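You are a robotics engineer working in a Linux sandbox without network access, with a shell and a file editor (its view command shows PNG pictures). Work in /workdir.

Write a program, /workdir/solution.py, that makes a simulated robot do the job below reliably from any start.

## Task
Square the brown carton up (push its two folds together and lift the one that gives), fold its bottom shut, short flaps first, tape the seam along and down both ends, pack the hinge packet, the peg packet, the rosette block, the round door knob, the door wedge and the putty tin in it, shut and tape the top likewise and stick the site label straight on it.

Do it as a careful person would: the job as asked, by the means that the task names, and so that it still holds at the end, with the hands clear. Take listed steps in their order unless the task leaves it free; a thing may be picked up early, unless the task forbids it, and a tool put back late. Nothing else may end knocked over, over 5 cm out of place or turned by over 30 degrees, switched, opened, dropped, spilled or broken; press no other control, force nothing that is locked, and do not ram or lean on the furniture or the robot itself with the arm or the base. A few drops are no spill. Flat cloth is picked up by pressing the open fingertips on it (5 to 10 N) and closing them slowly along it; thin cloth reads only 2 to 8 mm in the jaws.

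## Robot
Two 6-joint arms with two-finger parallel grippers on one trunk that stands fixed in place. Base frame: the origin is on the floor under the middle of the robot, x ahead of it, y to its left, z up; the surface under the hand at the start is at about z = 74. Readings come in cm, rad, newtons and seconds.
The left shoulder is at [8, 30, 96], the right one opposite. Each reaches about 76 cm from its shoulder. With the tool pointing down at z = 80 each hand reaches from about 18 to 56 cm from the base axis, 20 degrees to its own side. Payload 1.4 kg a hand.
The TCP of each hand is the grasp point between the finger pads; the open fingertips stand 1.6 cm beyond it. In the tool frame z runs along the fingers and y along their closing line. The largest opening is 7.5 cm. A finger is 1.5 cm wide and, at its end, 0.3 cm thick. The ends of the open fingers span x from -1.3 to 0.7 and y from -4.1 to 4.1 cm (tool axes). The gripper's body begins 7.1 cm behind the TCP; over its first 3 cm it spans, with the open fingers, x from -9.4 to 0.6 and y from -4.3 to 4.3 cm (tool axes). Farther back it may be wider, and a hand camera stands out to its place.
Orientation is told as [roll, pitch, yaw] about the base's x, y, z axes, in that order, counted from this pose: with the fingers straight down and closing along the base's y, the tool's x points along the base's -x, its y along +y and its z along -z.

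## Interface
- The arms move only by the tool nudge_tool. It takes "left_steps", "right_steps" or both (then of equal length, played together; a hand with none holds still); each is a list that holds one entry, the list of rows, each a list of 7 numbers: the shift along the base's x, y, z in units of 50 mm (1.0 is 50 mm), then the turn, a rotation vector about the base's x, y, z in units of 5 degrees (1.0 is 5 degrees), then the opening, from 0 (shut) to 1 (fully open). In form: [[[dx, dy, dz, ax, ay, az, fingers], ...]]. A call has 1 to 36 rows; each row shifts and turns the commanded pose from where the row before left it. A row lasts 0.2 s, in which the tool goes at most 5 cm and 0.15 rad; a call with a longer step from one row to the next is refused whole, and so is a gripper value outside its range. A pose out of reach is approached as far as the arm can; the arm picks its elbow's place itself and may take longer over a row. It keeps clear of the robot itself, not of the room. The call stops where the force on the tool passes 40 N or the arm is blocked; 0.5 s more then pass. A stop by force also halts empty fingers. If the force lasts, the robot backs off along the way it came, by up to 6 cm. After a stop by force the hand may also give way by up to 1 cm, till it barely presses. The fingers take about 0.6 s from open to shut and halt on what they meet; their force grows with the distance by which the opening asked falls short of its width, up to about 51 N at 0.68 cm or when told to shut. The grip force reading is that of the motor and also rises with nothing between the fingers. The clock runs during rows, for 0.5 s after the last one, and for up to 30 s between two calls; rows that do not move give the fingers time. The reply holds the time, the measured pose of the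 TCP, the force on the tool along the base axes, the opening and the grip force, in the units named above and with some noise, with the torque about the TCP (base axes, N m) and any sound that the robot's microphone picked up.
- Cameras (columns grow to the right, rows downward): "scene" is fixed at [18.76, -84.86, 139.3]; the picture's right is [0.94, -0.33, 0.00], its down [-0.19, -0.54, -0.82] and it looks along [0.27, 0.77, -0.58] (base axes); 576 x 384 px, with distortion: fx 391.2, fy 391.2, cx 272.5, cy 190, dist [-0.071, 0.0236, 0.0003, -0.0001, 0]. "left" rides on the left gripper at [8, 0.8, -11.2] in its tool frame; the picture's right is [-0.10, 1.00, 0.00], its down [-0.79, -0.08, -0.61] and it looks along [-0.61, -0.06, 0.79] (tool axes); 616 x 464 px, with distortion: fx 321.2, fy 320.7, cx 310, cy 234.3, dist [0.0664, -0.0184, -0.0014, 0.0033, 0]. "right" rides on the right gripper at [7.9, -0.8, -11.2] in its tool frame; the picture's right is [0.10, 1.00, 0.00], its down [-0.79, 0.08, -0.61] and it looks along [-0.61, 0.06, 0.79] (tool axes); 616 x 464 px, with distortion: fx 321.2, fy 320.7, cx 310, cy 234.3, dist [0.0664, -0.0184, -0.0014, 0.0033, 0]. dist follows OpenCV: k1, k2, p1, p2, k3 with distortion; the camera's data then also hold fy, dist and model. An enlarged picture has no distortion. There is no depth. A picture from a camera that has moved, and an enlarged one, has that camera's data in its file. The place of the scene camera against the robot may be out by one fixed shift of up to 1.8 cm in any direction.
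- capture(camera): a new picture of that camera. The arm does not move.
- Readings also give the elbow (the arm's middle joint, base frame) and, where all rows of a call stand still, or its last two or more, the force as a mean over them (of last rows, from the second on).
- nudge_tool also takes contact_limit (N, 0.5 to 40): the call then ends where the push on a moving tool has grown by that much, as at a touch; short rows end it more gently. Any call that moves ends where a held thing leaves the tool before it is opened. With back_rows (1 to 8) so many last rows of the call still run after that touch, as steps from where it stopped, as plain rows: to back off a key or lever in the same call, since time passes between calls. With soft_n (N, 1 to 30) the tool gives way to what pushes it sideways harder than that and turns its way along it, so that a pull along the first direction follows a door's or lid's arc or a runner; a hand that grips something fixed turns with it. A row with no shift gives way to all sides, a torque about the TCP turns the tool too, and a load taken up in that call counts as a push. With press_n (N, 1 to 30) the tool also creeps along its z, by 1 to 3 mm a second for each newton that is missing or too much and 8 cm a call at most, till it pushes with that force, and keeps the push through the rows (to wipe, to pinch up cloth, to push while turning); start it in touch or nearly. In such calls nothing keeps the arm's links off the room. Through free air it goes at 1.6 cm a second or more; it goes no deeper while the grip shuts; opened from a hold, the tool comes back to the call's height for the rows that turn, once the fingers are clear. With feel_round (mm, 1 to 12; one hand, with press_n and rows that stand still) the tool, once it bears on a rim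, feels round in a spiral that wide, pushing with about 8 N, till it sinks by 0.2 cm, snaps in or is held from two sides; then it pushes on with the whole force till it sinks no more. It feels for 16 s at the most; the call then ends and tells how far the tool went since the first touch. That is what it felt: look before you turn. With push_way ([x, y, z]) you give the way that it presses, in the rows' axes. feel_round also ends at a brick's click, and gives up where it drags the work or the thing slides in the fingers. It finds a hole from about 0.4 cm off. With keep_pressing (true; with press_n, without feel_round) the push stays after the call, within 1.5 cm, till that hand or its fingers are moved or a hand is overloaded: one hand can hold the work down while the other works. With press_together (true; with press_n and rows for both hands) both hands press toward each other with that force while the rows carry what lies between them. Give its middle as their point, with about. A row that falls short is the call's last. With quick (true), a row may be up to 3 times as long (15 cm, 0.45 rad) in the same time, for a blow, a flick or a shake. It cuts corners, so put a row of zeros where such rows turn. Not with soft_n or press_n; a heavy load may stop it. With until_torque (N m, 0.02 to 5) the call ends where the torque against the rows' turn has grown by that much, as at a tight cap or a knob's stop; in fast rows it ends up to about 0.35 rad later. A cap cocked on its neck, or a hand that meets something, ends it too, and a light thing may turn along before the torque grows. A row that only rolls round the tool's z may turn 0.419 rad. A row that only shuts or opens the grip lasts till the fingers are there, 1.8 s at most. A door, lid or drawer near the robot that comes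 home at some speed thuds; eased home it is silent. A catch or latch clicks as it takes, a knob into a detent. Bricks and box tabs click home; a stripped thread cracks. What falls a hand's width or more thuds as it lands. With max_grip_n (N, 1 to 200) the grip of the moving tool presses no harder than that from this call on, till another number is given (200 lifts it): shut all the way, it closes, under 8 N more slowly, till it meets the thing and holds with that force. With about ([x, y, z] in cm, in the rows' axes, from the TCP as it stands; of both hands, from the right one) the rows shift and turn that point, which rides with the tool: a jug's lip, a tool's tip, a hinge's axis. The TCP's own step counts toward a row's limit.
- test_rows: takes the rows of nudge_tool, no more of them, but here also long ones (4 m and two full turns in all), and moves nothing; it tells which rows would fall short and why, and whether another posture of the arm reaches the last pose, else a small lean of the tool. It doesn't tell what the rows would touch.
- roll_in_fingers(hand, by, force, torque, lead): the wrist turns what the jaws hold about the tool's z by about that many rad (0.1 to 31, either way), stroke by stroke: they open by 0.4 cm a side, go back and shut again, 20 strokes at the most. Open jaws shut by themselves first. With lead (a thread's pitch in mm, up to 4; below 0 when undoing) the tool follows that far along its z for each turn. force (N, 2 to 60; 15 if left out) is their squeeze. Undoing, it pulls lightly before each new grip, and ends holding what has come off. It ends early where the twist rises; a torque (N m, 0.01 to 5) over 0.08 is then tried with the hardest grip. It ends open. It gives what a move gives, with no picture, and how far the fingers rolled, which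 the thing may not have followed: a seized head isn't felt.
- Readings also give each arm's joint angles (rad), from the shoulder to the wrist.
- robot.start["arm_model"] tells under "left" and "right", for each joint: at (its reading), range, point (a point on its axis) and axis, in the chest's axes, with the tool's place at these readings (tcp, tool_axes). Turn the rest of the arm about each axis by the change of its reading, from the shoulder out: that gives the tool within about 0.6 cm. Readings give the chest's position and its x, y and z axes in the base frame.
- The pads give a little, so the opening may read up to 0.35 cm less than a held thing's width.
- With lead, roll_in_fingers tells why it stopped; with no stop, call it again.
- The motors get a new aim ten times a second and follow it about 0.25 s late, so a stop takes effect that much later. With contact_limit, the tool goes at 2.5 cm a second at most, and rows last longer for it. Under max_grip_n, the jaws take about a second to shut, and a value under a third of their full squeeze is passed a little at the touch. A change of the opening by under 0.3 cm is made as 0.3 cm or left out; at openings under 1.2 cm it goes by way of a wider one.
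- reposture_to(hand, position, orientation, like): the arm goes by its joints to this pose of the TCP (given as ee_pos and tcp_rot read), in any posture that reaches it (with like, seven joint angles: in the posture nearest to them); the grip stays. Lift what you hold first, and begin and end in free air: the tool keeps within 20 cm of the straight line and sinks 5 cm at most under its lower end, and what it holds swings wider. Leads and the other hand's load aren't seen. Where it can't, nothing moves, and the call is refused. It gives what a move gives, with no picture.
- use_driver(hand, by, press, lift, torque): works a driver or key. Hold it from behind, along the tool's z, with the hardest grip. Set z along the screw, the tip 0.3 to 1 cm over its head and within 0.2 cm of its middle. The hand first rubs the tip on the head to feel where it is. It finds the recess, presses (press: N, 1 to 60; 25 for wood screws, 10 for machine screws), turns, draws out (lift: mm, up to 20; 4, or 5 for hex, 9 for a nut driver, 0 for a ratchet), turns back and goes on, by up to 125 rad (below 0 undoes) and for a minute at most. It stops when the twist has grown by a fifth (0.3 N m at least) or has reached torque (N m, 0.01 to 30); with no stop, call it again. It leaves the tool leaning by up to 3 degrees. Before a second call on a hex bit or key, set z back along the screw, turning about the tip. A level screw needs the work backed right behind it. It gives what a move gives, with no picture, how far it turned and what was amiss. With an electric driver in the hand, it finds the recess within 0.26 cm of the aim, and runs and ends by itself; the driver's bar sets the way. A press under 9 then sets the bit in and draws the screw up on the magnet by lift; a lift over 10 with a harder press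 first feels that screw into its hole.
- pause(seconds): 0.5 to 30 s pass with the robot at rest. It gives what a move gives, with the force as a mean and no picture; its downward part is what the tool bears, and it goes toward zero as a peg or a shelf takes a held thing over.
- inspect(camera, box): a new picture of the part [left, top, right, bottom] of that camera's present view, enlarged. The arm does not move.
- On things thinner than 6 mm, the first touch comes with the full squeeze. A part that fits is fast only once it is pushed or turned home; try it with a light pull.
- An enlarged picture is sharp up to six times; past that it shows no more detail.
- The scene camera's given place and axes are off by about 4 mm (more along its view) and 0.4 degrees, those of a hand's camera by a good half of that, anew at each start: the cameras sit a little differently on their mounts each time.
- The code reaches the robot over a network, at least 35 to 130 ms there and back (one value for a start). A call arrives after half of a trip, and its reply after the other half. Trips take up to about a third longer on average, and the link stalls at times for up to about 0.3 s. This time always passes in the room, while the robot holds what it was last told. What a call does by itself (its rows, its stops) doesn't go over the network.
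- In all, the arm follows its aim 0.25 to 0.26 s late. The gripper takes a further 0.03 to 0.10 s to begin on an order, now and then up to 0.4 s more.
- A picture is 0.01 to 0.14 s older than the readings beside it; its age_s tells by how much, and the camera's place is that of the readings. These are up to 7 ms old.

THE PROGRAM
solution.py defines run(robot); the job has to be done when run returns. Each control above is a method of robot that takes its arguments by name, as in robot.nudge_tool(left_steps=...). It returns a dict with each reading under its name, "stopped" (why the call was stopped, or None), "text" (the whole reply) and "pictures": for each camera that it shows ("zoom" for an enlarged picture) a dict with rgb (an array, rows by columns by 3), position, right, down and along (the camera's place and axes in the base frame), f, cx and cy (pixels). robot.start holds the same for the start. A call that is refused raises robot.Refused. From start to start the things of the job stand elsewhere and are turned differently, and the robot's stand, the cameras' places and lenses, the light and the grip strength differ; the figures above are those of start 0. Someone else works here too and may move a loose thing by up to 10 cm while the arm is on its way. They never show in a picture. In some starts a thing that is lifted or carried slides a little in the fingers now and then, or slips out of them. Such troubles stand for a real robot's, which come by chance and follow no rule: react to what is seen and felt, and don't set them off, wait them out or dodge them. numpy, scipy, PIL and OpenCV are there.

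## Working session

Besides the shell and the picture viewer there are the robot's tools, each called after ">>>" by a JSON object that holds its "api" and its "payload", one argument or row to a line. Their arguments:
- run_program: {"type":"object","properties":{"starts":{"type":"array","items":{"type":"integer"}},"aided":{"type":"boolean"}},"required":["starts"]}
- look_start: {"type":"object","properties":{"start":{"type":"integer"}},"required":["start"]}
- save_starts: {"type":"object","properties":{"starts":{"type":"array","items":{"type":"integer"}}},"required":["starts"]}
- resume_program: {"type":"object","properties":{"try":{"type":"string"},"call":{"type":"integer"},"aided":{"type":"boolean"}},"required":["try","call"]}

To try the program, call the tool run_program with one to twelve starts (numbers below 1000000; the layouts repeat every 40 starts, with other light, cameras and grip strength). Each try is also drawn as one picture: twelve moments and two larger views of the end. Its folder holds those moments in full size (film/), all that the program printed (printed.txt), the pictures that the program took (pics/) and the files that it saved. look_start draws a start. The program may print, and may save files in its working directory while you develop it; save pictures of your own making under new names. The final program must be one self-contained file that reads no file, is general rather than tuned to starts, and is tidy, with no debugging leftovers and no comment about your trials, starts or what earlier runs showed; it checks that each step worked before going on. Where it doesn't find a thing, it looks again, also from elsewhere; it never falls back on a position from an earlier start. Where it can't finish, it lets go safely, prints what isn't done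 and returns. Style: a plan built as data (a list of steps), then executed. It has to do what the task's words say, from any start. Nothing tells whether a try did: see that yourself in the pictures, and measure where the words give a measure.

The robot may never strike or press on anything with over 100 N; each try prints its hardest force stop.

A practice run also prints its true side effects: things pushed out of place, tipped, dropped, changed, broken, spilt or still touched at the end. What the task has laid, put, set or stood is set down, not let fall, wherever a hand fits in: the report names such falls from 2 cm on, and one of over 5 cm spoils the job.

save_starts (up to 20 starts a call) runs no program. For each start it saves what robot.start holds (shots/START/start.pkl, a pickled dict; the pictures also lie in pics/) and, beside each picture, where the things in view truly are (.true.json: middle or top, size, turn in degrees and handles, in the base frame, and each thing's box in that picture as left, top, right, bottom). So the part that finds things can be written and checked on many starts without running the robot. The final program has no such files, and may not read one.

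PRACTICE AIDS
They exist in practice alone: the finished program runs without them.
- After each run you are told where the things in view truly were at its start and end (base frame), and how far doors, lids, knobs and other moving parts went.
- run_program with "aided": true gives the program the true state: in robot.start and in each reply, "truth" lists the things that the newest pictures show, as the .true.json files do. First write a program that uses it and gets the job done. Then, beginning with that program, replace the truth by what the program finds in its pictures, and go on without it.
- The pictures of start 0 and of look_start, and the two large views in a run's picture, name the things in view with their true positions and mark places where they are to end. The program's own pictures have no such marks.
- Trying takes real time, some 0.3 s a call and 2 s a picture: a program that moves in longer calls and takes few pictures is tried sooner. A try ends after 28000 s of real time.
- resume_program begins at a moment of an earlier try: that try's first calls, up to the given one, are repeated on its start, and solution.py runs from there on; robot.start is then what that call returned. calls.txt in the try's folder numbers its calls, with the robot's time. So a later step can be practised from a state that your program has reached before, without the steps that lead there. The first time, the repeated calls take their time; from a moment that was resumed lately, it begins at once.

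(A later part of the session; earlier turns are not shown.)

```bash
cd /workdir && cat dev/aid.py && cat dev/off.py && cat dev/l.sh dev/s.sh dev/t.sh dev/b.sh
```

```text
# ================================================================ DEV ONLY
import builtins, copy, glob, pickle, time, traceback
np.set_printoptions(precision=2, suppress=True, linewidth=170, legacy='1.25')
DRY = globals().get('DRY', False)
LOG = open('log.txt', 'w')
import sys, types
SOL = sys.modules['sol'] = types.ModuleType('sol')
for _c in (Thing, Carton): _c.__module__ = 'sol'; setattr(SOL, _c.__name__, _c)
def note(*a):
    builtins.print(*[round(float(v), 2) if isinstance(v, (float, np.floating)) else v for v in a], file=LOG, flush=True)
class Proxy:
    def __init__(s, robot):
        s.robot, s.start, s.Refused = robot, robot.start, robot.Refused
        s.truth, s.fresh, s.calls, s.last, s.t, s.reply = {}, {}, 0, 0, robot.start['t'], robot.start
        s.take(robot.start)
    def take(s, r):
        if r.get('truth'):
            s.fresh = {t['name']: t for t in r['truth']}; s.truth.update(s.fresh)
        if 'left_ee_pos' in r:
            s.t, s.last, s.reply = r['t'], s.calls, r
            odd = [l for l in r['text'].split('\n') if l and not l.startswith(('t:', 'left_', 'right_', 'chest', 'stops so far', 'left joints allow', 'right joints allow'))]
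            if odd: note('   !! t=%.0f' % s.t, ' | '.join(odd)[:240], '||', r['stopped'] or '')
        return r
    def __getattr__(s, name):
        def call(**k):
            s.calls += 1
            return s.take(getattr(s.robot, name)(**k))
        return call
VIEWS = []
class DevBot(Bot):
    def look(b, camera):
        v = Bot.look(b, camera)
        v.truth, v.t, v.tag, v.sum = b.robot.fresh, b.robot.t, b.known.get('tag'), int(v.rgb.sum())
        VIEWS.append(v)
        for old in VIEWS[22:-8]: old.maps = {}
        return v
    def solve(b, hand, p, R, opening):
        if DRY: DRY(b, hand, p, R, opening)
        return Bot.solve(b, hand, p, R, opening) if not DRY else joints(hand, p, R)[0]
def show(b, tag='', hands=HANDS):
    if DRY: return
    for h in hands:
        a = b.arm[h]; p, R = a.pose(); r = b.robot.reply
        note(f"[{tag}] t={b.robot.t:.0f} {h[0]} p={p.round(1)} dp={(p - a.aim[0]).round(1)} dR={np.degrees(rotvec(R @ a.aim[1].T)).round(0)} P={a.felt().round(1)} op={a.opening} q={np.degrees(a.angles()).round().astype(int)} lag={np.degrees(joints(h, *a.sent)[0] + a.offset - a.angles()).round().astype(int)}")
def light(v):
    w = copy.copy(v); w.rgb = w.free = w.maps = None; w.shape = v.rgb.shape if v.rgb is not None else v.shape
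    return w.__dict__
class Stop(BaseException): pass
def dev_play(robot, plan, attempts=3):
    global ATTEMPTS, recover
    ATTEMPTS = attempts
    P = Proxy(robot); b = DevBot(P); first = [0]; snaps = {}
    if P.t > .2:
        found = [(abs(t - P.t) + sum(norm(v['at'][h] - b.arm[h].read_at[0]) for h in HANDS), -i, t, f)
                 for i, f in enumerate(sorted(glob.glob('/workdir/runs/*/index.pkl'))) for t, v in pickle.load(open(f, 'rb')).items()]
        gap, _, t, f = min(found); S = pickle.load(open(f.replace('index', 'state'), 'rb'))[t]
        note('resumed', f, t, gap, S['name'])
        for h in HANDS: b.arm[h].__dict__.update(S['arms'][h])
        b.known, first[0], P.calls, P.truth = S['known'], S['k'] + 1, S['call'], {**S['truth'], **P.truth}
        b.things, b.lost = S['things'], S.get('lost', {})
        first[0] = globals().get('FIRST', first[0]); b.known['mend'] = S['name'].startswith('FAILED')
    def snap(k, name):
        known = {n: v for n, v in b.known.items() if n not in ('survey', 'last fit')}
        snaps[P.t] = copy.deepcopy(dict(at={h: b.arm[h].read_at[0] for h in HANDS}, arms={h: b.arm[h].__dict__ for h in HANDS}, known=known, things=b.things, lost=b.lost, k=k, name=name, call=P.last, truth=P.truth))
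    def wrap_step(k, step, k0):
        def action(b, *args):
            b.known['tag'] = step.__name__; t0 = time.process_time(); first[0] = 0
            try: step(b, *args)
            except Exception as e:
                note('FAILED in', k, step.__name__, 't=%.0f call=%d' % (P.t, P.last), repr(e), '' if isinstance(e, Trouble) else traceback.format_exc()[-600:], '|', ' < '.join(f'{f.name}:{f.lineno}' for f in traceback.extract_tb(e.__traceback__)[:0:-1]))
                if DRY: builtins.print('FAILED in', step.__name__, traceback.format_exc()[-700:] if not isinstance(e, Trouble) else e); raise Stop
                snap(k0[0] - 1, 'FAILED ' + step.__name__); show(b, 'fail'); P.capture(camera='scene')
                if not isinstance(e, (Trouble, P.Refused)) or P.t > globals().get('LIMIT', 3000): raise Stop
                raise
            note(f'== {k} {step.__name__} t={P.t:.1f} call={P.last} cpu={time.process_time() - t0:.0f}')
            if DRY: DRY(b, None, step.__name__)
            elif k >= 0: snap(k, step.__name__)
        return action
    k, k0, plain = 0, [0], recover; recover = wrap_step(-1, plain, k0)
    try:
        for aim, steps in plan:
            k0[0] = k; wrapped = [((lambda b, c=c, i=k + i: i >= first[0] and c(b)), wrap_step(k + i, a, k0), *args) for i, (c, a, *args) in enumerate(steps)]
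            k += len(steps)
            if k <= first[0]: continue
            if b.known.pop('mend', False): wrapped.insert(0, (lambda b, once=[1]: once and once.pop(), recover))
            trouble = carry_out(b, aim, wrapped)
            if trouble:
                note('GAVE UP', aim, repr(trouble))
                if not isinstance(trouble, Doubt): break
        else: wrap_step(k, let_go, k0)(b); note('ALL DONE')
    except (Stop, Trouble): pass
    recover = plain
    if not DRY:
        pickle.dump(snaps, open('state.pkl', 'wb')); pickle.dump({t: dict(at=v['at']) for t, v in snaps.items()}, open('index.pkl', 'wb'))
        pickle.dump(dict(views=[light(v) for v in VIEWS], truth=P.truth, offset={h: b.arm[h].offset for h in HANDS}), open('views.pkl', 'wb'))
"""offline: from off import *  -> all of src + views(run)"""
import sys,glob,pickle,os,json,time,numpy as np
np.set_printoptions(precision=2,suppress=True,linewidth=170,legacy='1.25')
exec(''.join(open(f).read() for f in sorted(glob.glob('/workdir/src/*.py'))))
def note(*a): print(*a)
import types
SOL = sys.modules['sol'] = types.ModuleType('sol')
for _c in (Thing, Carton): _c.__module__ = 'sol'; setattr(SOL, _c.__name__, _c)
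def views(run,pick=lambda v:True):
    d=f'/workdir/runs/{run}'; D=pickle.load(open(d+'/views.pkl','rb'))
    if not os.path.exists(d+'/sums.pkl'): pickle.dump({int(cv2.imread(f).sum()):f for f in glob.glob(d+'/pics/*.png')},open(d+'/sums.pkl','wb'))
    S=pickle.load(open(d+'/sums.pkl','rb')); out=[]
    for w in D['views']:
        v=View.__new__(View); v.__dict__.update(w)
        if not pick(v) or v.sum not in S: continue
        v.file=S[v.sum]; v.rgb=cv2.imread(v.file)[...,::-1].copy(); v.free=np.full(v.rgb.shape[:2],255,np.uint8)
        v.maps={}
        if v.camera in HANDS: cv2.fillPoly(v.free,[FINGER_OUTLINE],0)
        if hasattr(v,'table'): v.hide_arms()
        out.append(v)
    return out,D
def mont(ims,cols,width,f='/workdir/tmp/m.png'):
    ims=[cv2.resize(i if i.ndim==3 else cv2.cvtColor(i,cv2.COLOR_GRAY2RGB),(width,int(width*ims[0].shape[0]/ims[0].shape[1])),interpolation=cv2.INTER_AREA) for i in ims]; ims+=[ims[0]*0]*(-len(ims)%cols)
    cv2.imwrite(f,np.vstack([np.hstack(ims[i:i+cols]) for i in range(0,len(ims),cols)])[...,::-1])
def recal(run):
    """survey views of a run, calibrated afresh (cached)"""
    V,D=views(run); f=f'/workdir/runs/{run}/cal.pkl'; V=V[:22]
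    if not os.path.exists(f):
        for v in V: v.eye,v.axes=v.given
        found,_=adjust(V[1:]); V[0].correct(None,found['scene'][1]); pickle.dump((found,[(v.eye,v.axes) for v in V]),open(f,'wb'))
    found,P=pickle.load(open(f,'rb'))
    for v,p in zip(V,P): v.eye,v.axes=p; v.arms={h:(q+found[h][0],o) for h,(q,o) in v.arms.items()}
    return V,D
def poly(im,v,P,col=(0,255,0),k=1,closed=True):
    P=np.array(P); Q=np.vstack([np.linspace(a,b,12) for a,b in zip(P,np.roll(P,-1,0))][:None if closed else -1]); px=v.project(Q)*k+(k-1)/2
    for a,b in zip(px,px[1:]):
        if np.isfinite(a+b).all() and abs(a).max()<1e4: cv2.line(im,tuple((a*16).astype(int)),tuple((b*16).astype(int)),col,1,cv2.LINE_AA,4)
def drawblock(im,v,t,col=(0,255,0),k=1):
    C=lambda z:[t.centre+t.axes@(t.size/2*vec(a,b,z)) for a,b in((1,1),(1,-1),(-1,-1),(-1,1))]
    poly(im,v,C(1),col,k); poly(im,v,C(-1),col,k)
    for a,b in zip(C(1),C(-1)): poly(im,v,[a,b],col,k,False)
def snap(run,name,nth=0):
    S=[s for s in pickle.load(open(f'/workdir/runs/{run}/state.pkl','rb')).values() if s['name']==name][nth]
    b=Bot.__new__(Bot); b.arm={h:Arm.__new__(Arm) for h in HANDS}
    for h in HANDS: b.arm[h].__dict__.update(S['arms'][h])
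    b.left,b.right=b.arm['left'],b.arm['right']; b.things,b.known=S['things'],S['known']; return b

def draw(v,things,col=(0,255,0),im=None):
    im=(v.rgb*np.where(v.free>0,1,.6)[...,None]).astype(np.uint8) if im is None else im
    for t in things:
        pr=Probe(t); w,_,o=pr.weights(t,v,[]); P=v.project(pr.points(t)[:len(w)])
        for p,oo in zip(P[w>0],o[w>0]): cv2.circle(im,tuple((p*16).astype(int)),16,col if oo else (255,0,255),-1,cv2.LINE_AA,4)
    return im
#!/bin/bash
# dev/l.sh [run number] [from pattern] : logs of the last run
cd /workdir/runs; n=${1:-$(ls | tail -1 | cut -c1-3)}; for d in ${n}_*; do echo "#### $d"; if [ -n "$2" ]; then sed -n "/$2/,\$p" $d/log.txt; else cat $d/log.txt; fi | grep -v '^   !! t=[0-9]* heard: rip || *$' | cut -c1-${W:-230}; done
#!/bin/bash
cd /workdir/runs; n=${1:-$(ls | tail -1 | cut -c1-3)}; for d in ${n}_*; do echo "$d $(grep '^==' $d/log.txt | tail -1) $(grep -h 'FAILED\|ALL DONE' $d/log.txt | sed "s,Trouble,,; s,| *require:[0-9]* <,<,; s,:[0-9]*,,g" | cut -c1-150)"; done
#!/bin/bash
# compact tape log
cd /workdir/runs; n=${1:-$(ls | tail -1 | cut -c1-3)}; for d in ${n}_start${2:-*}; do echo "#### $d"; sed -n '/take_gun/,$p' $d/log.txt | grep -v "seen gun\|<swivel\|<taken\|<over\|<laid\|<cut\|== .*take_gun" | sed 's/ skew=.*//; s/t=.*roller/r/; s/ P \[.*//; s/   !! t=[0-9]* heard://; s/ || $//' | cut -c1-130 | awk '/^\[ ?-?[0-9]/{printf " read %s",$0; next}/^ (rip|snap)/{printf "%s",$0; next}{printf "\n%s",$0}' | tr -s ' '; done
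#!/bin/bash
cd /workdir; cat src/*.py dev/aid.py dev/truth.py "$@" > solution.py; python3 -m py_compile solution.py
```

```bash
cd /workdir && sed -i 's/for _c in (Thing, Carton):/for _c in (Thing, Carton, Label):/' dev/aid.py dev/off.py && cat src/a_base.py
```

```text
"""Makes up a flat carton, packs it, tapes it shut and labels it, with two arms.

Lengths are in cm, angles in degrees (joint angles in rad), forces in N; all in the base frame.
"""
import re
from functools import cache

import cv2
import numpy as np
from scipy.sparse import coo_matrix
from scipy.sparse.csgraph import connected_components
from scipy.spatial.distance import cdist
from scipy.spatial.transform import Rotation

TABLE = 74.0
HANDS = ('left', 'right')
SIDE = {'left': 1.0, 'right': -1.0}
X, Y, Z = np.eye(3)
NONE = np.zeros(3)
DOWN = np.diag([-1.0, 1.0, -1.0])


class Trouble(Exception):
    """A step did not give what it should."""


class Doubt(Trouble):
    """A result does not look right, but the rest of the job can go on."""


def require(condition, message, kind=Trouble):
    if not condition:
        raise kind(message)


# ---------------------------------------------------------------- geometry

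def vec(*values):
    return np.array(values, float)


def norm(v):
    return np.linalg.norm(v, axis=-1)


def unit(v):
    return np.asarray(v, float) / norm(v)


def sin(degrees):
    return np.sin(np.radians(degrees))


def cos(degrees):
    return np.cos(np.radians(degrees))


def wrap(degrees, period=360):
    return (degrees + period / 2) % period - period / 2


def heading(v):
    return np.degrees(np.arctan2(v[1], v[0]))


def level(p, z):
    return vec(p[0], p[1], z)


def spin(v):
    """Rotation matrix of a rotation vector."""
    return cv2.Rodrigues(np.asarray(v, float))[0]


def rotvec(R):
    return Rotation.from_matrix(R).as_rotvec()


def turn(axis, degrees):
    return spin(unit(axis) * np.radians(degrees))


def rpy(roll=0.0, pitch=0.0, yaw=0.0):
    """Tool axes, counted from fingers down; a negative pitch points them ahead."""
    return turn(Z, yaw) @ turn(Y, pitch) @ turn(X, roll) @ DOWN


def frame(z, y):
    x = unit(np.cross(y, z))
    return np.column_stack([x, np.cross(unit(z), x), unit(z)])


def tip(p, R):
    """The TCP for fingertips at p."""
    return p - 1.6 * R[:, 2]


# ---------------------------------------------------------------- the arms

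LIMITS = np.array([[-2.58, 3.01], [-1.53, 2.05], [0.04, 3.05], [-1.53, 1.53], [0.04, 3.10], [-2.05, 2.05]])
STIFFNESS = vec(80, 80, 80, 11, 10, 10)
SLACK = vec(0.007, 0.020, 0.017, 0.017, 0.013, 0.013)
WRIST = vec(4.4, 0, 16.63)


def chain(hand, q):
    """Tool position and axes, and each joint's point and axis, at the joint angles q."""
    s = SIDE[hand]
    axes = [-s * Z, Y, Y, Y, s * X, s * Z]
    links = [vec(6, 30 * s, 96), 2 * X, 26.4 * Z, vec(24.5, 0, 6.0), -7.4 * Z, NONE]
    p, R, points, ways = NONE, np.eye(3), [], []
    for link, axis, angle in zip(links, axes, q - vec(0, 0, 1, 1, 1, 0) * np.pi / 2):
        p = p + R @ link
        points.append(p)
        ways.append(R @ axis)
        R = R @ spin(axis * angle)
    R = R @ DOWN
    return p + R @ WRIST, R, np.array(points), np.array(ways)


def joints(hand, p, R):
    """Joint angles for a tool pose, and their least distance from a limit (below 0: out of reach)."""
    s = SIDE[hand]
    w = p - R @ WRIST - vec(6, 30 * s, 96)
    azimuth = np.arctan2(w[1], w[0])
    L = spin(-azimuth * Z) @ R
    side = np.arcsin(np.clip(L[1, 2], -1, 1))
    pitch = (np.arctan2(-L[2, 2], L[0, 2]) + 2.0) % (2 * np.pi) - 2.0
    M = (spin((pitch - np.pi / 2) * Y) @ spin(side * X)).T @ L @ DOWN
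    r, h = np.hypot(w[0], w[1]) - 2 - 7.4 * np.cos(pitch), w[2] + 7.4 * np.sin(pitch)
    d, upper, lower = np.hypot(r, h), 26.4, np.hypot(24.5, 6.0)
    bend = np.arccos(np.clip((d * d - upper ** 2 - lower ** 2) / (2 * upper * lower), -1, 1))
    shoulder = np.arctan2(r, h) - np.arctan2(lower * np.sin(bend), upper + lower * np.cos(bend))
    elbow = bend + np.arctan2(6.0, 24.5)
    q = vec(-s * azimuth, shoulder, elbow, pitch - shoulder - elbow + np.pi / 2, np.pi / 2 + s * side,
            s * np.arctan2(M[1, 0], M[0, 0]))
    return q, min(np.min(q - LIMITS[:, 0]), np.min(LIMITS[:, 1] - q), (upper + lower - d) / 5)


def read_pose(reading, hand):
    return np.array(reading[hand + '_ee_pos']), rpy(*np.degrees(reading[hand + '_tcp_rot']))


class Arm:
    """One arm: where it is meant to be, and the command that brings its soft joints there."""

    def __init__(self, hand, reading):
        self.hand = hand
        self.offset, self.mount, self.table = np.zeros(6), np.zeros(6), None
        self.grip = min(1.0, reading[hand + '_opening'] / 7.5)
        self.read(reading)
        self.sent, self.astray = self.read_at, False
        self.restart()
        self.hold(None)

    def hold(self, name, spheres=(), load=(0.0, NONE), point=1.2 * Z):
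        """Notes what the hand holds: the spheres that fill it, its weight and middle, and its work point, in tool axes."""
        self.holds, self.width, self.load, self.point = name, self.opening, load, point
        self.held = np.reshape(spheres, (-1, 4))

    def has_lost(self, text):
        return self.holds and (f'({self.hand} hand): the held thing left' in text or self.opening < self.width / 2 - 0.05)

    def read(self, reading):
        self.read_at = read_pose(reading, self.hand)
        self.opening = reading[self.hand + '_opening']

    def restart(self):
        self.aim, self.way, self.bias, self.push = self.pose(), np.zeros(6), np.zeros(6), NONE

    def angles(self):
        return joints(self.hand, *self.read_at)[0] + self.offset

    def pose(self):
        return chain(self.hand, self.angles())[:2]

    def tips(self):
        p, R = self.pose()
        return p + 1.6 * R[:, 2]

    def idle(self):
        """The opening for a way through free air."""
        return 0 if self.holds else 1

    def levers(self, q, point):
        p, R, points, axes = chain(self.hand, q)
        return np.cross(axes, p + R @ point - points) / 100

    def felt(self):
        """The hand's push on its work, from how far the joints trail their command."""
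        q = self.angles()
        lag = joints(self.hand, *self.sent)[0] + self.offset - q - SLACK * self.way
        torque = STIFFNESS * lag - self.levers(q, self.load[1])[:, 2] * self.load[0]
        weight = 1 / (STIFFNESS * SLACK + 0.2)
        return np.linalg.lstsq(self.levers(q, self.point) * weight[:, None], torque * weight, rcond=None)[0]

    def command(self, q, push):
        """The pose to ask for; where a joint meets its limit, the others keep the work point in place."""
        torque = self.levers(q, self.point) @ push + self.levers(q, self.load[1])[:, 2] * self.load[0]
        wish = q - self.offset + SLACK * self.way + self.bias + torque / STIFFNESS
        held = np.clip(wish, LIMITS[:, 0], LIMITS[:, 1])
        if np.any(held != wish):
            levers = self.levers(q, self.point).T
            held[:3] += np.linalg.lstsq(levers[:, :3], levers @ (wish - held), rcond=0.08)[0]
        return chain(self.hand, held)[:2]


def swing(hand, start, end, lift=0.0):
    """Waypoints from one pose to another, evenly through the joints."""
    q0, q1 = joints(hand, *start)[0], joints(hand, *end)[0]
    count = int(np.abs(q1 - q0).max() / 0.12) + 1
    way = []
    for share in np.arange(1, count + 1) / count:
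        p, R = chain(hand, q0 + (q1 - q0) * share)[:2]
        way.append((p + Z * lift * np.sin(np.pi * share), R))
    return way


def finely(poses, stages):
    """The stages, with as many between them as keep every row within the robot's longest step."""
    fine = []
    for stage in stages:
        steps = [(p - p0, rotvec(R @ R0.T)) for (p0, R0, *_), (p, R, _) in zip(poses, stage)]
        count = max(int(max(norm(shift) / 4.9, norm(angle) / 0.147)) + 1 for shift, angle in steps)
        fine += [[(p - shift * rest, spin(-angle * rest) @ R, opening) for (p, R, opening), (shift, angle) in zip(stage, steps)]
                 for rest in np.arange(count)[::-1] / count]
        poses = stage
    return fine


def rows_of(start, goals):
    return [np.r_[(p - p0) / 5, np.degrees(rotvec(R @ R0.T)) / 5, opening].tolist()
            for (p0, R0, *_), (p, R, opening) in zip([start, *goals], goals)]


class Bot:
    """The robot, with its readings and pictures put right by what the survey has found."""

    def __init__(self, robot):
        self.robot = robot
        self.arm = {h: Arm(h, robot.start) for h in HANDS}
        self.left, self.right = self.arm['left'], self.arm['right']
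        self.heard = ''
        self.known = {}
        self.things = {}
        self.lost = {}

    def take(self, reply):
        for arm in self.arm.values():
            arm.read(reply)
        self.heard += ''.join(re.findall(r'heard:(.*\w)', reply['text']))
        return reply

    def wait(self, seconds):
        self.take(self.robot.pause(seconds=seconds))

    def send(self, goals, **options):
        """Plays (position, axes, opening) goals for each hand; False if a touch or a block has cut them short."""
        arms, todo, mishaps = [self.arm[h] for h in goals], list(zip(*goals.values())), 0
        while todo:
            todo = finely([arm.sent for arm in arms], todo)
            size = int(np.ceil(len(todo) / np.ceil(len(todo) / 36)))
            rows = {arm.hand + '_steps': [rows_of(arm.sent, part)] for arm, part in zip(arms, zip(*todo[:size]))}
            reply = self.take(self.robot.nudge_tool(**rows, **options))
            short = 'out of reach' in reply['text']
            cut = re.search(r'row (\d+)', reply['stopped'] or reply['text']) if reply['stopped'] or short else None
            size = min(size, int(cut[1])) if cut else size
            for arm, (p, R, opening) in zip(arms, todo[size - 1]):
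                arm.sent, arm.grip = arm.read_at if reply['stopped'] else (p, R), opening
                if short and f'{arm.hand} hand out of reach' in reply['text']:
                    arm.sent, arm.astray = arm.command(arm.angles(), arm.push), True
            mishaps += bool(cut)
            emptied = [arm for arm in self.arm.values() if arm.has_lost(reply['text'])]
            if emptied or mishaps > 8 or reply['stopped'] and 'left the tool' not in reply['stopped']:
                for arm in arms:
                    arm.restart()
                for arm in emptied:
                    self.lose(arm)
                return False
            todo = todo[size - bool(reply['stopped']):]
        return True

    def lose(self, arm):
        """Notes where a thing has slipped out of a hand."""
        name, (p, R) = arm.holds, arm.pose()
        self.lost[name] = p + R @ arm.load[1]
        arm.hold(None)
        raise Trouble(f'the {name} has slipped from the fingers')

    def move(self, left=None, right=None, step=3.0, turn_step=0.11, rest=0, settle=0, **options):
        """Straight legs through waypoints (position, axes, opening, push); None keeps a value."""
        ways = {h: way for h, way in zip(HANDS, (left, right)) if way is not None}
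        goals = {h: [] for h in ways}
        now = {h: (*self.arm[h].aim, self.arm[h].grip, self.arm[h].push) for h in ways}
        q = {h: joints(h, *self.arm[h].aim)[0] for h in ways}
        for k in range(max(len(way) for way in ways.values())):
            given = {h: (*(way[k] if k < len(way) else ()), *[None] * 4) for h, way in ways.items()}
            to = {h: [old if new is None else new for old, new in zip(now[h], given[h])] for h in ways}
            legs = {h: (to[h][0] - now[h][0], rotvec(to[h][1] @ now[h][1].T), to[h][3] - now[h][3]) for h in ways}
            count = max(int(max(norm(shift) / step, norm(angle) / turn_step, norm(push) / 2.5) - 1e-6) + 1
                        for shift, angle, push in legs.values())
            for h, (shift, angle, push) in legs.items():
                arm = self.arm[h]
                for share in np.arange(1, count + 1) / count:
                    ahead = self.solve(h, now[h][0] + shift * share, spin(angle * share) @ now[h][1], to[h][2])
                    arm.way = np.clip(arm.way + (ahead - q[h]) / 0.002, -1, 1)
                    q[h] = ahead
                    goals[h].append((*arm.command(ahead, now[h][3] + push * share), to[h][2]))
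            now = to
        for h in ways:
            goals[h] += goals[h][-1:] * rest
            self.arm[h].aim, self.arm[h].push = tuple(now[h][:2]), now[h][3]
        done = self.send(goals, **options)
        require(done or 'contact_limit' in options, 'a move was stopped')
        for _ in range(settle if done else 0):
            self.settle(ways)
        return done

    def regain(self):
        """In free air: gives a hand whose command is no longer known exactly a new one."""
        for arm in self.arm.values():
            if arm.astray and not norm(arm.push):
                p, R = arm.sent
                try:
                    self.take(self.robot.reposture_to(hand=arm.hand, position=p.tolist(),
                                                      orientation=Rotation.from_matrix(R @ DOWN).as_euler('xyz').tolist()))
                    arm.astray = False
                except self.robot.Refused:
                    pass

    def solve(self, hand, p, R, opening):
        q, margin = joints(hand, p, R)
        require(margin > -0.2, f'the {hand} hand cannot reach {np.round(p)}')
        return q

    def settle(self, hands):
        """Takes out what friction has left between the aim and the readings."""
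        goals = {}
        for h in hands:
            arm = self.arm[h]
            p, R = arm.pose()
            if norm(p - arm.aim[0]) > 0.12 or norm(rotvec(R @ arm.aim[1].T)) > 0.02:
                q = joints(h, *arm.aim)[0]
                gap = np.clip(q - arm.angles(), -0.05, 0.05)
                off = np.abs(gap) > 0.0015
                arm.bias = arm.bias + off * gap * np.where(gap * arm.way > 0, 0.9, 0.4)
                arm.way = np.where(off, np.sign(gap), arm.way)
                goals[h] = [(*arm.command(q, arm.push), arm.grip)] * 2
        if goals:
            require(self.send(goals), 'a move was stopped')

    def go(self, hand, *way, **options):
        return self.move(**{hand: way}, **options)

    def both(self, way_of, **options):
        return self.move(*(way_of(h) for h in HANDS), **options)

    def look(self, hand):
        return View(hand, self.robot.capture(camera=hand)['pictures'][hand], self.arm)
```

```bash
cd /workdir && cat src/g_tape.py src/y_mend.py src/z_plan.py
```

```text
# ---------------------------------------------------------------- the tape gun

ROLLER, HANDLE, ROLL = vec(14.15, -5.05, 0), vec(-7, -1.7, 0.1), vec(3.4, 0.8, 0)
REVERSED = rpy(0, 0, 180)
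CAMERA_DROOP = 1.2
GUN = np.array([(u, -1.7, 0, 1.9) for u in (-13.8, -11, -8, -5)]
               + [(*(ROLL + 2.8 * turn(Z, angle) @ X), 3.0) for angle in range(0, 360, 60)]
               + [(10, -3, 0, 2.9), (14.15, -5, 1.5, 1.4), (14.15, -5, -1.5, 1.4)])


def hold_of(gun, grip, up=0.0):
    return gun.centre + gun.axes @ HANDLE + up * Z, gun.axes @ grip


def carrying_grip(home):
    """The fingers point the farther ahead, the farther away the gun belongs."""
    return rpy(0, np.interp(home.centre[0], [40, 52], [-12, -35]), 0)


def taping_place(bot):
    """A little to the right of the work place, as far as the feeder leaves room for the gun."""
    places = [vec(max(40, bot.known['work place'][0]), y, TABLE) for y in (-5, -4, -3, -2, -1)]
    return max(places, key=lambda place: min(4.0, bot.things['feeder'].distance(place + vec(0, -17.6, 9))))


def parking_place(bot):
    """A free place where the gun lies across the right arm, so that the hand can take it either way round."""
    place = taping_place(bot)
    flat = bot.things['carton'].block()
    fixed = [bot.things['feeder'], Thing((30, 34, 27), place + 2 * Y)]
    lying = fixed + [Thing(flat.size + vec(0, 4, 0), middle, yaw) for middle, yaw in ((flat.centre, flat.yaw), (squaring_place(bot), flat.yaw / 2))]
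    lying += [Thing((16, 12, 8), squaring_place(bot) - turn(Z, yaw) @ vec(3, 24, 0), yaw) for yaw in (flat.yaw, flat.yaw / 2)]
    choices = []
    for radius in range(18, 49, 2):
        for bearing in range(-80, 40, 4):
            for across in (-110, -100, -90, -80, -70, 70, 80, 90, 100, 110):
                axes = turn(Z, bearing + across)
                gun = Thing(SIZES['gun'], vec(6, -30, 0) + turn(Z, bearing) @ X * radius - axes @ HANDLE, bearing + across, name='gun')
                spheres = moved(GUN, gun.centre, axes)
                on_table = min(spheres[4:, 0].min() - bot.known['edges'][0], spheres[4:, 1].min() - bot.known['edges'][1])
                choices.append((min(room(spheres, lying), on_table + 1, 5.0), gun))
    best = (-np.inf, None)
    for free, gun in sorted(choices, key=lambda c: (-c[0], norm(c[1].centre - bot.things['gun'].centre))):
        if free <= best[0]:
            break
        poses = [hold_of(gun, grip, up) for grip in (carrying_grip(bot.things['gun']), REVERSED) for up in (0, 8)]
        hands = [PLATFORM, fixed[0], Thing((17.4, 24.4, 19.2), place)]
        if reach('right', poses) > 0.08:
            free = min(free, *(1 + room(body('right', joints('right', *pose)[0], 5)[:-3], hands) for pose in poses))
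            best = max(best, (free, gun), key=lambda choice: choice[0])
    require(best[0] > -1, 'there is no room to lay the tape gun by')
    note('park', best[0], best[1].centre, best[1].yaw)
    return best[1]


def hold_gun(bot, shift, axes):
    bot.known['gun in hand'] = shift, axes
    bot.right.hold('gun', moved(GUN, shift, axes), (4.2, shift + axes @ X), shift + axes @ ROLLER)


def take_gun(bot, grip):
    def plan():
        p, R = hold_of(bot.things['gun'], grip)
        return dict(right=(p - 5 * R[:, 2] + 2 * Z, R, 1)), p, R

    _, p, R = approach(bot, 'gun', plan)
    gun, arm = bot.things['gun'], bot.right
    bot.known['target'] = 'gun'
    bot.go('right', (p - 3.5 * R[:, 2], R, 0.8), settle=1)
    bot.go('right', (p,), step=1, settle=1)
    bot.go('right', (None, None, 0), rest=4)
    require(1.5 < arm.opening < 2.9, 'the handle of the tape gun is not in the fingers')
    p, R = arm.pose()
    shift, axes = R.T @ (gun.centre - p), grip.T
    shift[1] = -(axes @ HANDLE)[1]
    hold_gun(bot, shift, axes)
    bot.known.setdefault('home of the gun', bot.things['gun'])
    del bot.things['gun']
    spy_gun(bot, 'taken')
    bot.go('right', (arm.aim[0] + 9 * Z,), step=2)


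def gun_pose(bot, point, at, axes):
    """The tool pose that brings a point of the held gun to a place, with the gun's axes as given."""
    shift, held = bot.known['gun in hand']
    R = axes @ held.T
    return at - axes @ point - R @ shift, R


def lay_gun(bot, gun):
    p, R = gun_pose(bot, NONE, gun.centre, gun.axes)
    travel(bot, right=(p + 9 * Z, R, 0))
    bot.go('right', (p + 3 * Z,), settle=1)
    spy_gun(bot, 'over')
    bot.go('right', (p,), step=0.6, rest=1)
    bot.right.hold(None)
    bot.things['gun'] = gun
    bot.known['target'] = 'gun'
    bot.go('right', (None, None, 0.7), rest=3)
    bot.go('right', (p - 5 * R[:, 2] + 2 * Z,))
    spy_gun(bot, 'laid')


def gun_room(bot, gun, grip):
    """The room and reach, as one figure, that the hand has for taking the gun from a place or laying it there."""
    poses = [hold_of(gun, grip, up) for up in (0, 8)]
    return min(20 * reach('right', poses), *(clearance(bot, 'right', pose, 6, blocks_of(bot, 'gun'), -1) for pose in poses))


def park_gun(bot):
    """Takes the gun from wherever it lies to its parking place."""
    gun = find(bot, 'gun', hands=['right'])
    if 'parking place' not in bot.known:
        bot.known['parking place'] = parking_place(bot)
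    place = bot.known['parking place']
    options = [carrying_grip(gun)] + [rpy(roll, pitch, yaw) for roll in (0, 15, -15) for pitch in (-12, -35, 0, 20) for yaw in (0, 180)]
    take_gun(bot, max(options, key=lambda grip: min(0.5, gun_room(bot, gun, grip), gun_room(bot, place, grip))))
    lay_gun(bot, place)


def fetch_gun(bot, grip):
    """Takes the gun by a given grip; where it has come to lie badly for that, it is first parked anew."""
    gun = find(bot, 'gun', hands=['right'])
    if gun_room(bot, gun, grip) < 0 and norm(hold_of(gun, grip)[0] - hold_of(bot.known['parking place'], grip)[0]) > 3:
        park_gun(bot)
    take_gun(bot, grip)


def make_room_for_gun(bot):
    """Slides the carton to the left as far as the gun and the hand that holds it need."""
    home, box = bot.known['home of the gun'], find(bot, 'carton')
    hand = body('right', joints('right', *hold_of(home, carrying_grip(home)))[0], 5.5)
    spheres = np.vstack([hand, moved(GUN, home.centre, home.axes)])
    shift = next(y for y in range(30) if room(spheres, [box.but(place=box.place + y * Y).block()]) > 3.5)
    if shift:
        swivel(bot, LONG, 0, box.yaw + 90, 0, box.place + (shift + 1) * Y)


def return_gun(bot):
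    home = bot.known['home of the gun']
    fetch_gun(bot, carrying_grip(home))
    lay_gun(bot, home)
    gun = find(bot, 'gun', hands=['right'])
    require(norm(gun.centre - home.centre) < 4 and abs(wrap(gun.yaw - home.yaw)) < 20, 'the tape gun is not back in its place')


def hold_down(bot):
    """The left hand presses on both long flaps, near the left end of the seam."""
    box = bot.things['carton']
    R = end_on(box.axes[:, 1], 40)
    p = tip(box.centre + 8.5 * box.axes[:, 1] + (WALL + CARD) * Z, R)
    travel(bot, left=(p + 4 * Z, R, 0.65))
    bot.go('left', (p + Z,), (p,), (None, None, None, -16 * Z), step=1)


def rolling(bot, y, z, lean, push=NONE):
    """The waypoint with the gun's roller so far along the seam from its middle, and so high over it."""
    box = bot.things['carton']
    along = box.axes[:, 1]
    u, v = along * sin(lean) - Z * cos(lean), -along * cos(lean) - Z * sin(lean)
    at = box.centre + y * along + (WALL + CARD + z) * Z
    return *gun_pose(bot, ROLLER, at, np.column_stack([u, v, np.cross(u, v)])), 0, push


def roller_at(bot):
    """How far beside the seam, along it from its middle and over it the readings put the roller."""
    box, (p, R) = bot.things['carton'], bot.right.pose()
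    return (p + R @ bot.right.point - box.centre) @ box.axes - (WALL + CARD) * Z


def sight_roller(bot):
    """The left camera sees the gun's roller; that tells how the gun has shifted in the other hand."""
    view, (p, R), (shift, axes) = bot.look('left'), bot.right.pose(), bot.known['gun in hand']
    steps, (down, _, across) = np.arange(-60, 61) / 10, (R @ axes).T
    grid = p + R @ bot.right.point + steps[:, None, None] * down + steps[:, None] * across
    orange = likeness(tones(view.sample(view.rgb, grid)) - view.table, 'orange')
    orange = cv2.morphologyEx(np.float32(orange), cv2.MORPH_CLOSE, np.ones((15, 1)))
    pattern = np.pad(np.ones((25, 47), np.float32), ((0, 8), (8, 8)), constant_values=-1)
    match = cv2.matchTemplate(orange, pattern, cv2.TM_CCORR) / pattern.size
    row, column = np.unravel_index(match.argmax(), match.shape)
    lower, aside = steps[row + 14] - CAMERA_DROOP, steps[column + 31]
    note('   sight', match.max(), lower, aside); spy_gun(bot, 'sight'); note(roller_at(bot))
    if match.max() > 0.4:
        F = turn(axes[:, 1], -np.degrees(aside / (ROLLER - HANDLE)[0]))
        hold_gun(bot, F @ shift + lower * axes[:, 0], F @ axes)


def start_tape(bot, aside):
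    """Rolls up the right end wall, over the edge and on to the middle of the seam. True if the tape has stuck."""
    across, along, _ = bot.things['carton'].axes.T

    def roll(*stages, **options):
        ways = [rolling(bot, *stage) for stage in stages]
        bot.go('right', *[(p + aside * across, *rest) for p, *rest in ways], **options)
        spy_gun(bot, 'roll'); note(roller_at(bot))
        return roller_at(bot)

    bot.heard = ''
    roll((-15, -6.6, 8), step=1.5, settle=2)
    roll((-13.4, -6.6, 8), (-13.4, -6.6, 8, 6 * along), step=0.5, rest=1)
    roll((-13.4, -2.2, 8, 6 * along), (-13.4, -1.5, 8, 3 * along), (-13.7, -0.8, 8), step=0.6)
    if 'rip' in bot.heard:
        roll((-13.6, 2, 5), (-10, 2.4, 0), step=0.8, settle=1)
        roll((-10, 1.2, 0), (-10, 1.2, 0, 1.5 * along - 8 * Z), step=0.4, rest=1)
        bot.heard = ''
        if abs(roll((-1, 1.2, 0, along - 8 * Z), step=0.8)[1] + 1) < 3 and 'rip' in bot.heard:
            return True
    _, y, z = roller_at(bot)
    roll((y, z, 5), (y - 2, z + 0.5, 5), (y - 2.5, 4, 5), (-16, 4, 8), step=1)
    return False


def lay_tape(bot):
    """Rolls a strip up the right end wall and along the whole seam; the left hand makes way once the tape holds."""
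    along = bot.things['carton'].axes[:, 1]
    travel(bot, right=rolling(bot, -16, 4, 8)[:3])
    for aside in (0, 0, -1.5, 1.5):
        bot.go('right', rolling(bot, -15.5, 3.2, 8), settle=1)
        sight_roller(bot)
        if start_tape(bot, aside):
            break
    else:
        raise Trouble('the tape does not stick')
    p, R = bot.left.aim
    bot.go('left', (None, None, None, NONE), (p + 3 * Z,), step=1)
    bot.go('left', (p + 5 * Z + 10 * along,), *swing('left', (p + 5 * Z + 10 * along, R), posture('left', ASIDE), 3), step=4.5)
    stages = (10.5, 1.2, 5, along - 8 * Z), (11.7, 1.2, 8, along - 6 * Z), (13, 1.4, 10)
    bot.go('right', *[rolling(bot, *stage) for stage in stages], step=1)
    spy_gun(bot, 'end')
    bot.known['taped'] = True


def cut_tape(bot):
    """Lowers the roller beyond the far edge till the blade behind it meets the tape."""
    for y, lean in ((14.6, 10), (15.6, 20), (14.2, 25)):
        for z in np.arange(-0.8, -5, -0.8):
            if not bot.heard.endswith('snap'):
                bot.go('right', *[rolling(bot, y, 1.5, lean)] * int(z > -1), rolling(bot, y, z, lean), step=0.6, rest=1)
                spy_gun(bot, 'cut')
        cut = bot.heard.endswith('snap')
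        bot.go('right', rolling(bot, y, 2, lean), step=1)
        if cut:
            return bot.go('right', rolling(bot, 15, 5, 5), rolling(bot, -12, 7, 0), step=4)
    raise Trouble('the tape is not cut')


def taped(bot, views, points, across):
    """The share of the points on the carton at which some picture shows tape, which is less blue than the card beside it."""
    found = np.zeros(len(points), bool)
    for view in views:
        spots = np.array([points + aside * across for aside in (-6, -0.4, 0.4, 6)])
        shown = (view.sample(view.free, spots) > 250).all(0)
        shown &= first_hit(view.eye, points, bot.things['carton'].shape()[0]) > 0.985
        blue = tones(view.sample(view.rgb, spots))[..., 2]
        found |= shown & (blue[[1, 2]].max(0) < blue[[0, 3]].mean(0) - 0.15)
        note('   tape', view.camera, np.where(shown, (blue[[1, 2]].max(0) - blue[[0, 3]].mean(0)) * 100, 99).round().astype(int))
    return found.mean()


def lay_gun_by(bot):
    lay_gun(bot, bot.known['parking place'])


def check_strip(bot):
    """Looks whether the strip runs up the right end and along the seam."""
    box = find(bot, 'carton')
    views, (across, along, _) = bot.known['last fit'][0], box.axes.T
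    top = box.centre + (WALL + CARD) * Z
    end = top - (LONG + CARD) * along
    require(taped(bot, views, line(end - Z, end - 4 * Z, 6), across) > 0.8, 'the tape is not down the end of the carton', Doubt)
    require(taped(bot, views, line(end + along, top + 9 * along, 20), across) > 0.9, 'the tape is not along the seam', Doubt)


# ---------------------------------------------------------------- putting things right after trouble

def withdraw(bot, arm):
    """Takes the push off a hand and draws it back along its fingers, then upward till it is clear of all things."""
    (p, R), opening = arm.aim, max(arm.grip, 0.25) * (not arm.holds)
    way = [(p - 3 * R[:, 2] * (not arm.holds) + up * Z, R) for up in range(1, 25, 2)]
    way = [pose for pose in way if joints(arm.hand, *pose)[1] > -0.05]
    free = [clearance(bot, arm.hand, pose, 7.5 * opening, blocks_of(bot), -1) > 2 for pose in [(p, R), *way]]
    bot.go(arm.hand, (None, None, opening, NONE), rest=2)
    if way and not free[0]:
        bot.go(arm.hand, *way[:(free + [True]).index(True)], step=1.5)


def let_go(bot):
    """Sets down what the hands hold and takes them clear of the work."""
    bot.wait(1)
    for name, place in bot.lost.items():
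        if name in SIZES:
            bot.things[name] = Thing((24, 24, 30) if name == 'gun' else (12, 12, 8), place, name=name)
    for arm in (bot.right, bot.left):
        if arm.holds in ('carton', 'label'):
            arm.hold(None)
        withdraw(bot, arm)
    if bot.right.holds:
        lay_gun_by(bot)
    if bot.left.holds:
        set_down(bot, *bot.known['taken'])
    travel(bot, **{h: (*posture(h, REST), 1) for h in HANDS})


def recover(bot):
    """Frees the hands, then finds out how the carton stands and where anything that has slipped out lies."""
    let_go(bot)
    for name in list(bot.lost):
        if name in SIZES:
            search(bot, name, HANDS)
        del bot.lost[name]
    if 'carton' in bot.things:
        box = bot.things['carton']
        if box.upper[2] > 20 and not bot.known['taped']:
            bot.things['carton'] = box.but(upper=(90, 90, 48, 48))
        find(bot, 'carton', 'skew')


# ---------------------------------------------------------------- the plan

def always(bot):
    return True


def still_flat(bot):
    return bot.things['carton'].skew < -30 and lying(bot)


def lying(bot):
    return bot.things['carton'].pitch != 0


def closed_end_up(bot):
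    return not lying(bot) and bot.things['carton'].lower[0] < 45


def short_flaps_up(bot):
    return min(bot.things['carton'].upper[:2]) < 80


def long_flaps_up(bot):
    return min(bot.things['carton'].upper[2:]) < 80


def unheld(bot):
    return not norm(bot.left.push)


def label_not_laid(bot):
    return 'label' not in bot.known


def shut_and_tape(end, depth, hold):
    """The stages for one end of the carton; its short flaps are bent to `depth` degrees for `hold` seconds."""
    strip = [(long_flaps_up, fold_long_flaps), (unheld, set_straight), (unheld, hold_down), (always, fetch_gun, REVERSED),
             (always, lay_tape), (always, cut_tape), (always, lay_gun_by), (always, check_strip)]
    return [(f'fold the {end} shut and tape its seam', [(short_flaps_up, fold_short_flaps, depth, hold), *strip]),
            ('turn the carton round', [(always, swap_ends)]),
            (f'tape the {end} down its other end', strip)]


# Each stage is an aim and its steps; each step is a condition, an action and the action's arguments.
PLAN = [
    ('calibrate the arms and cameras', [(always, calibrate)]),
    ('find the things', [(always, take_stock)]),
    ('lay the tape gun ready', [(always, park_gun)]),
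    ('clear the work place', [(always, clear_work_place)]),
    ('square the carton up', [(still_flat, bring_carton), (still_flat, square_up), (lying, stand_up), (always, true_up)]),
    *shut_and_tape('bottom', 153, 3),
    ('turn the carton over', [(closed_end_up, lay_over), (lying, stand_up)]),
    *[(f'pack thing {number + 1} of {len(ITEMS)}', [(always, pack_one)]) for number in range(len(ITEMS))],
    *shut_and_tape('top', 138, 30),
    ('stick the label on', [(label_not_laid, take_label), (label_not_laid, lay_label), (always, press_label)]),
    ('put the tape gun back', [(always, make_room_for_gun), (always, return_gun)]),
]
ATTEMPTS = 4


def carry_out(bot, aim, steps):
    """Runs a stage; after trouble it puts things right and begins anew. Returns the trouble that remains, if any."""
    trouble = None
    for _ in range(ATTEMPTS):
        try:
            if trouble:
                print(f'Trying again to {aim}: {trouble}.')
                recover(bot)
            for condition, action, *arguments in steps:
                if condition(bot):
                    bot.known['carton before'] = bot.things.get('carton')
                    action(bot, *arguments)
            return None
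        except (Trouble, bot.robot.Refused) as error:
            trouble = error
    return trouble


def run(robot):
    bot, undone = Bot(robot), []
    for number, (aim, steps) in enumerate(PLAN):
        trouble = carry_out(bot, aim, steps)
        if trouble:
            undone.append(f'{aim} ({trouble})')
            if not isinstance(trouble, Doubt):
                undone += [later for later, _ in PLAN[number + 1:]]
                break
    try:
        let_go(bot)
    except (Trouble, robot.Refused) as trouble:
        undone.append(f'take the hands clear ({trouble})')
    print('Not done: ' + '; '.join(undone) + '.' if undone else 'The carton is packed, taped and labelled.')
```

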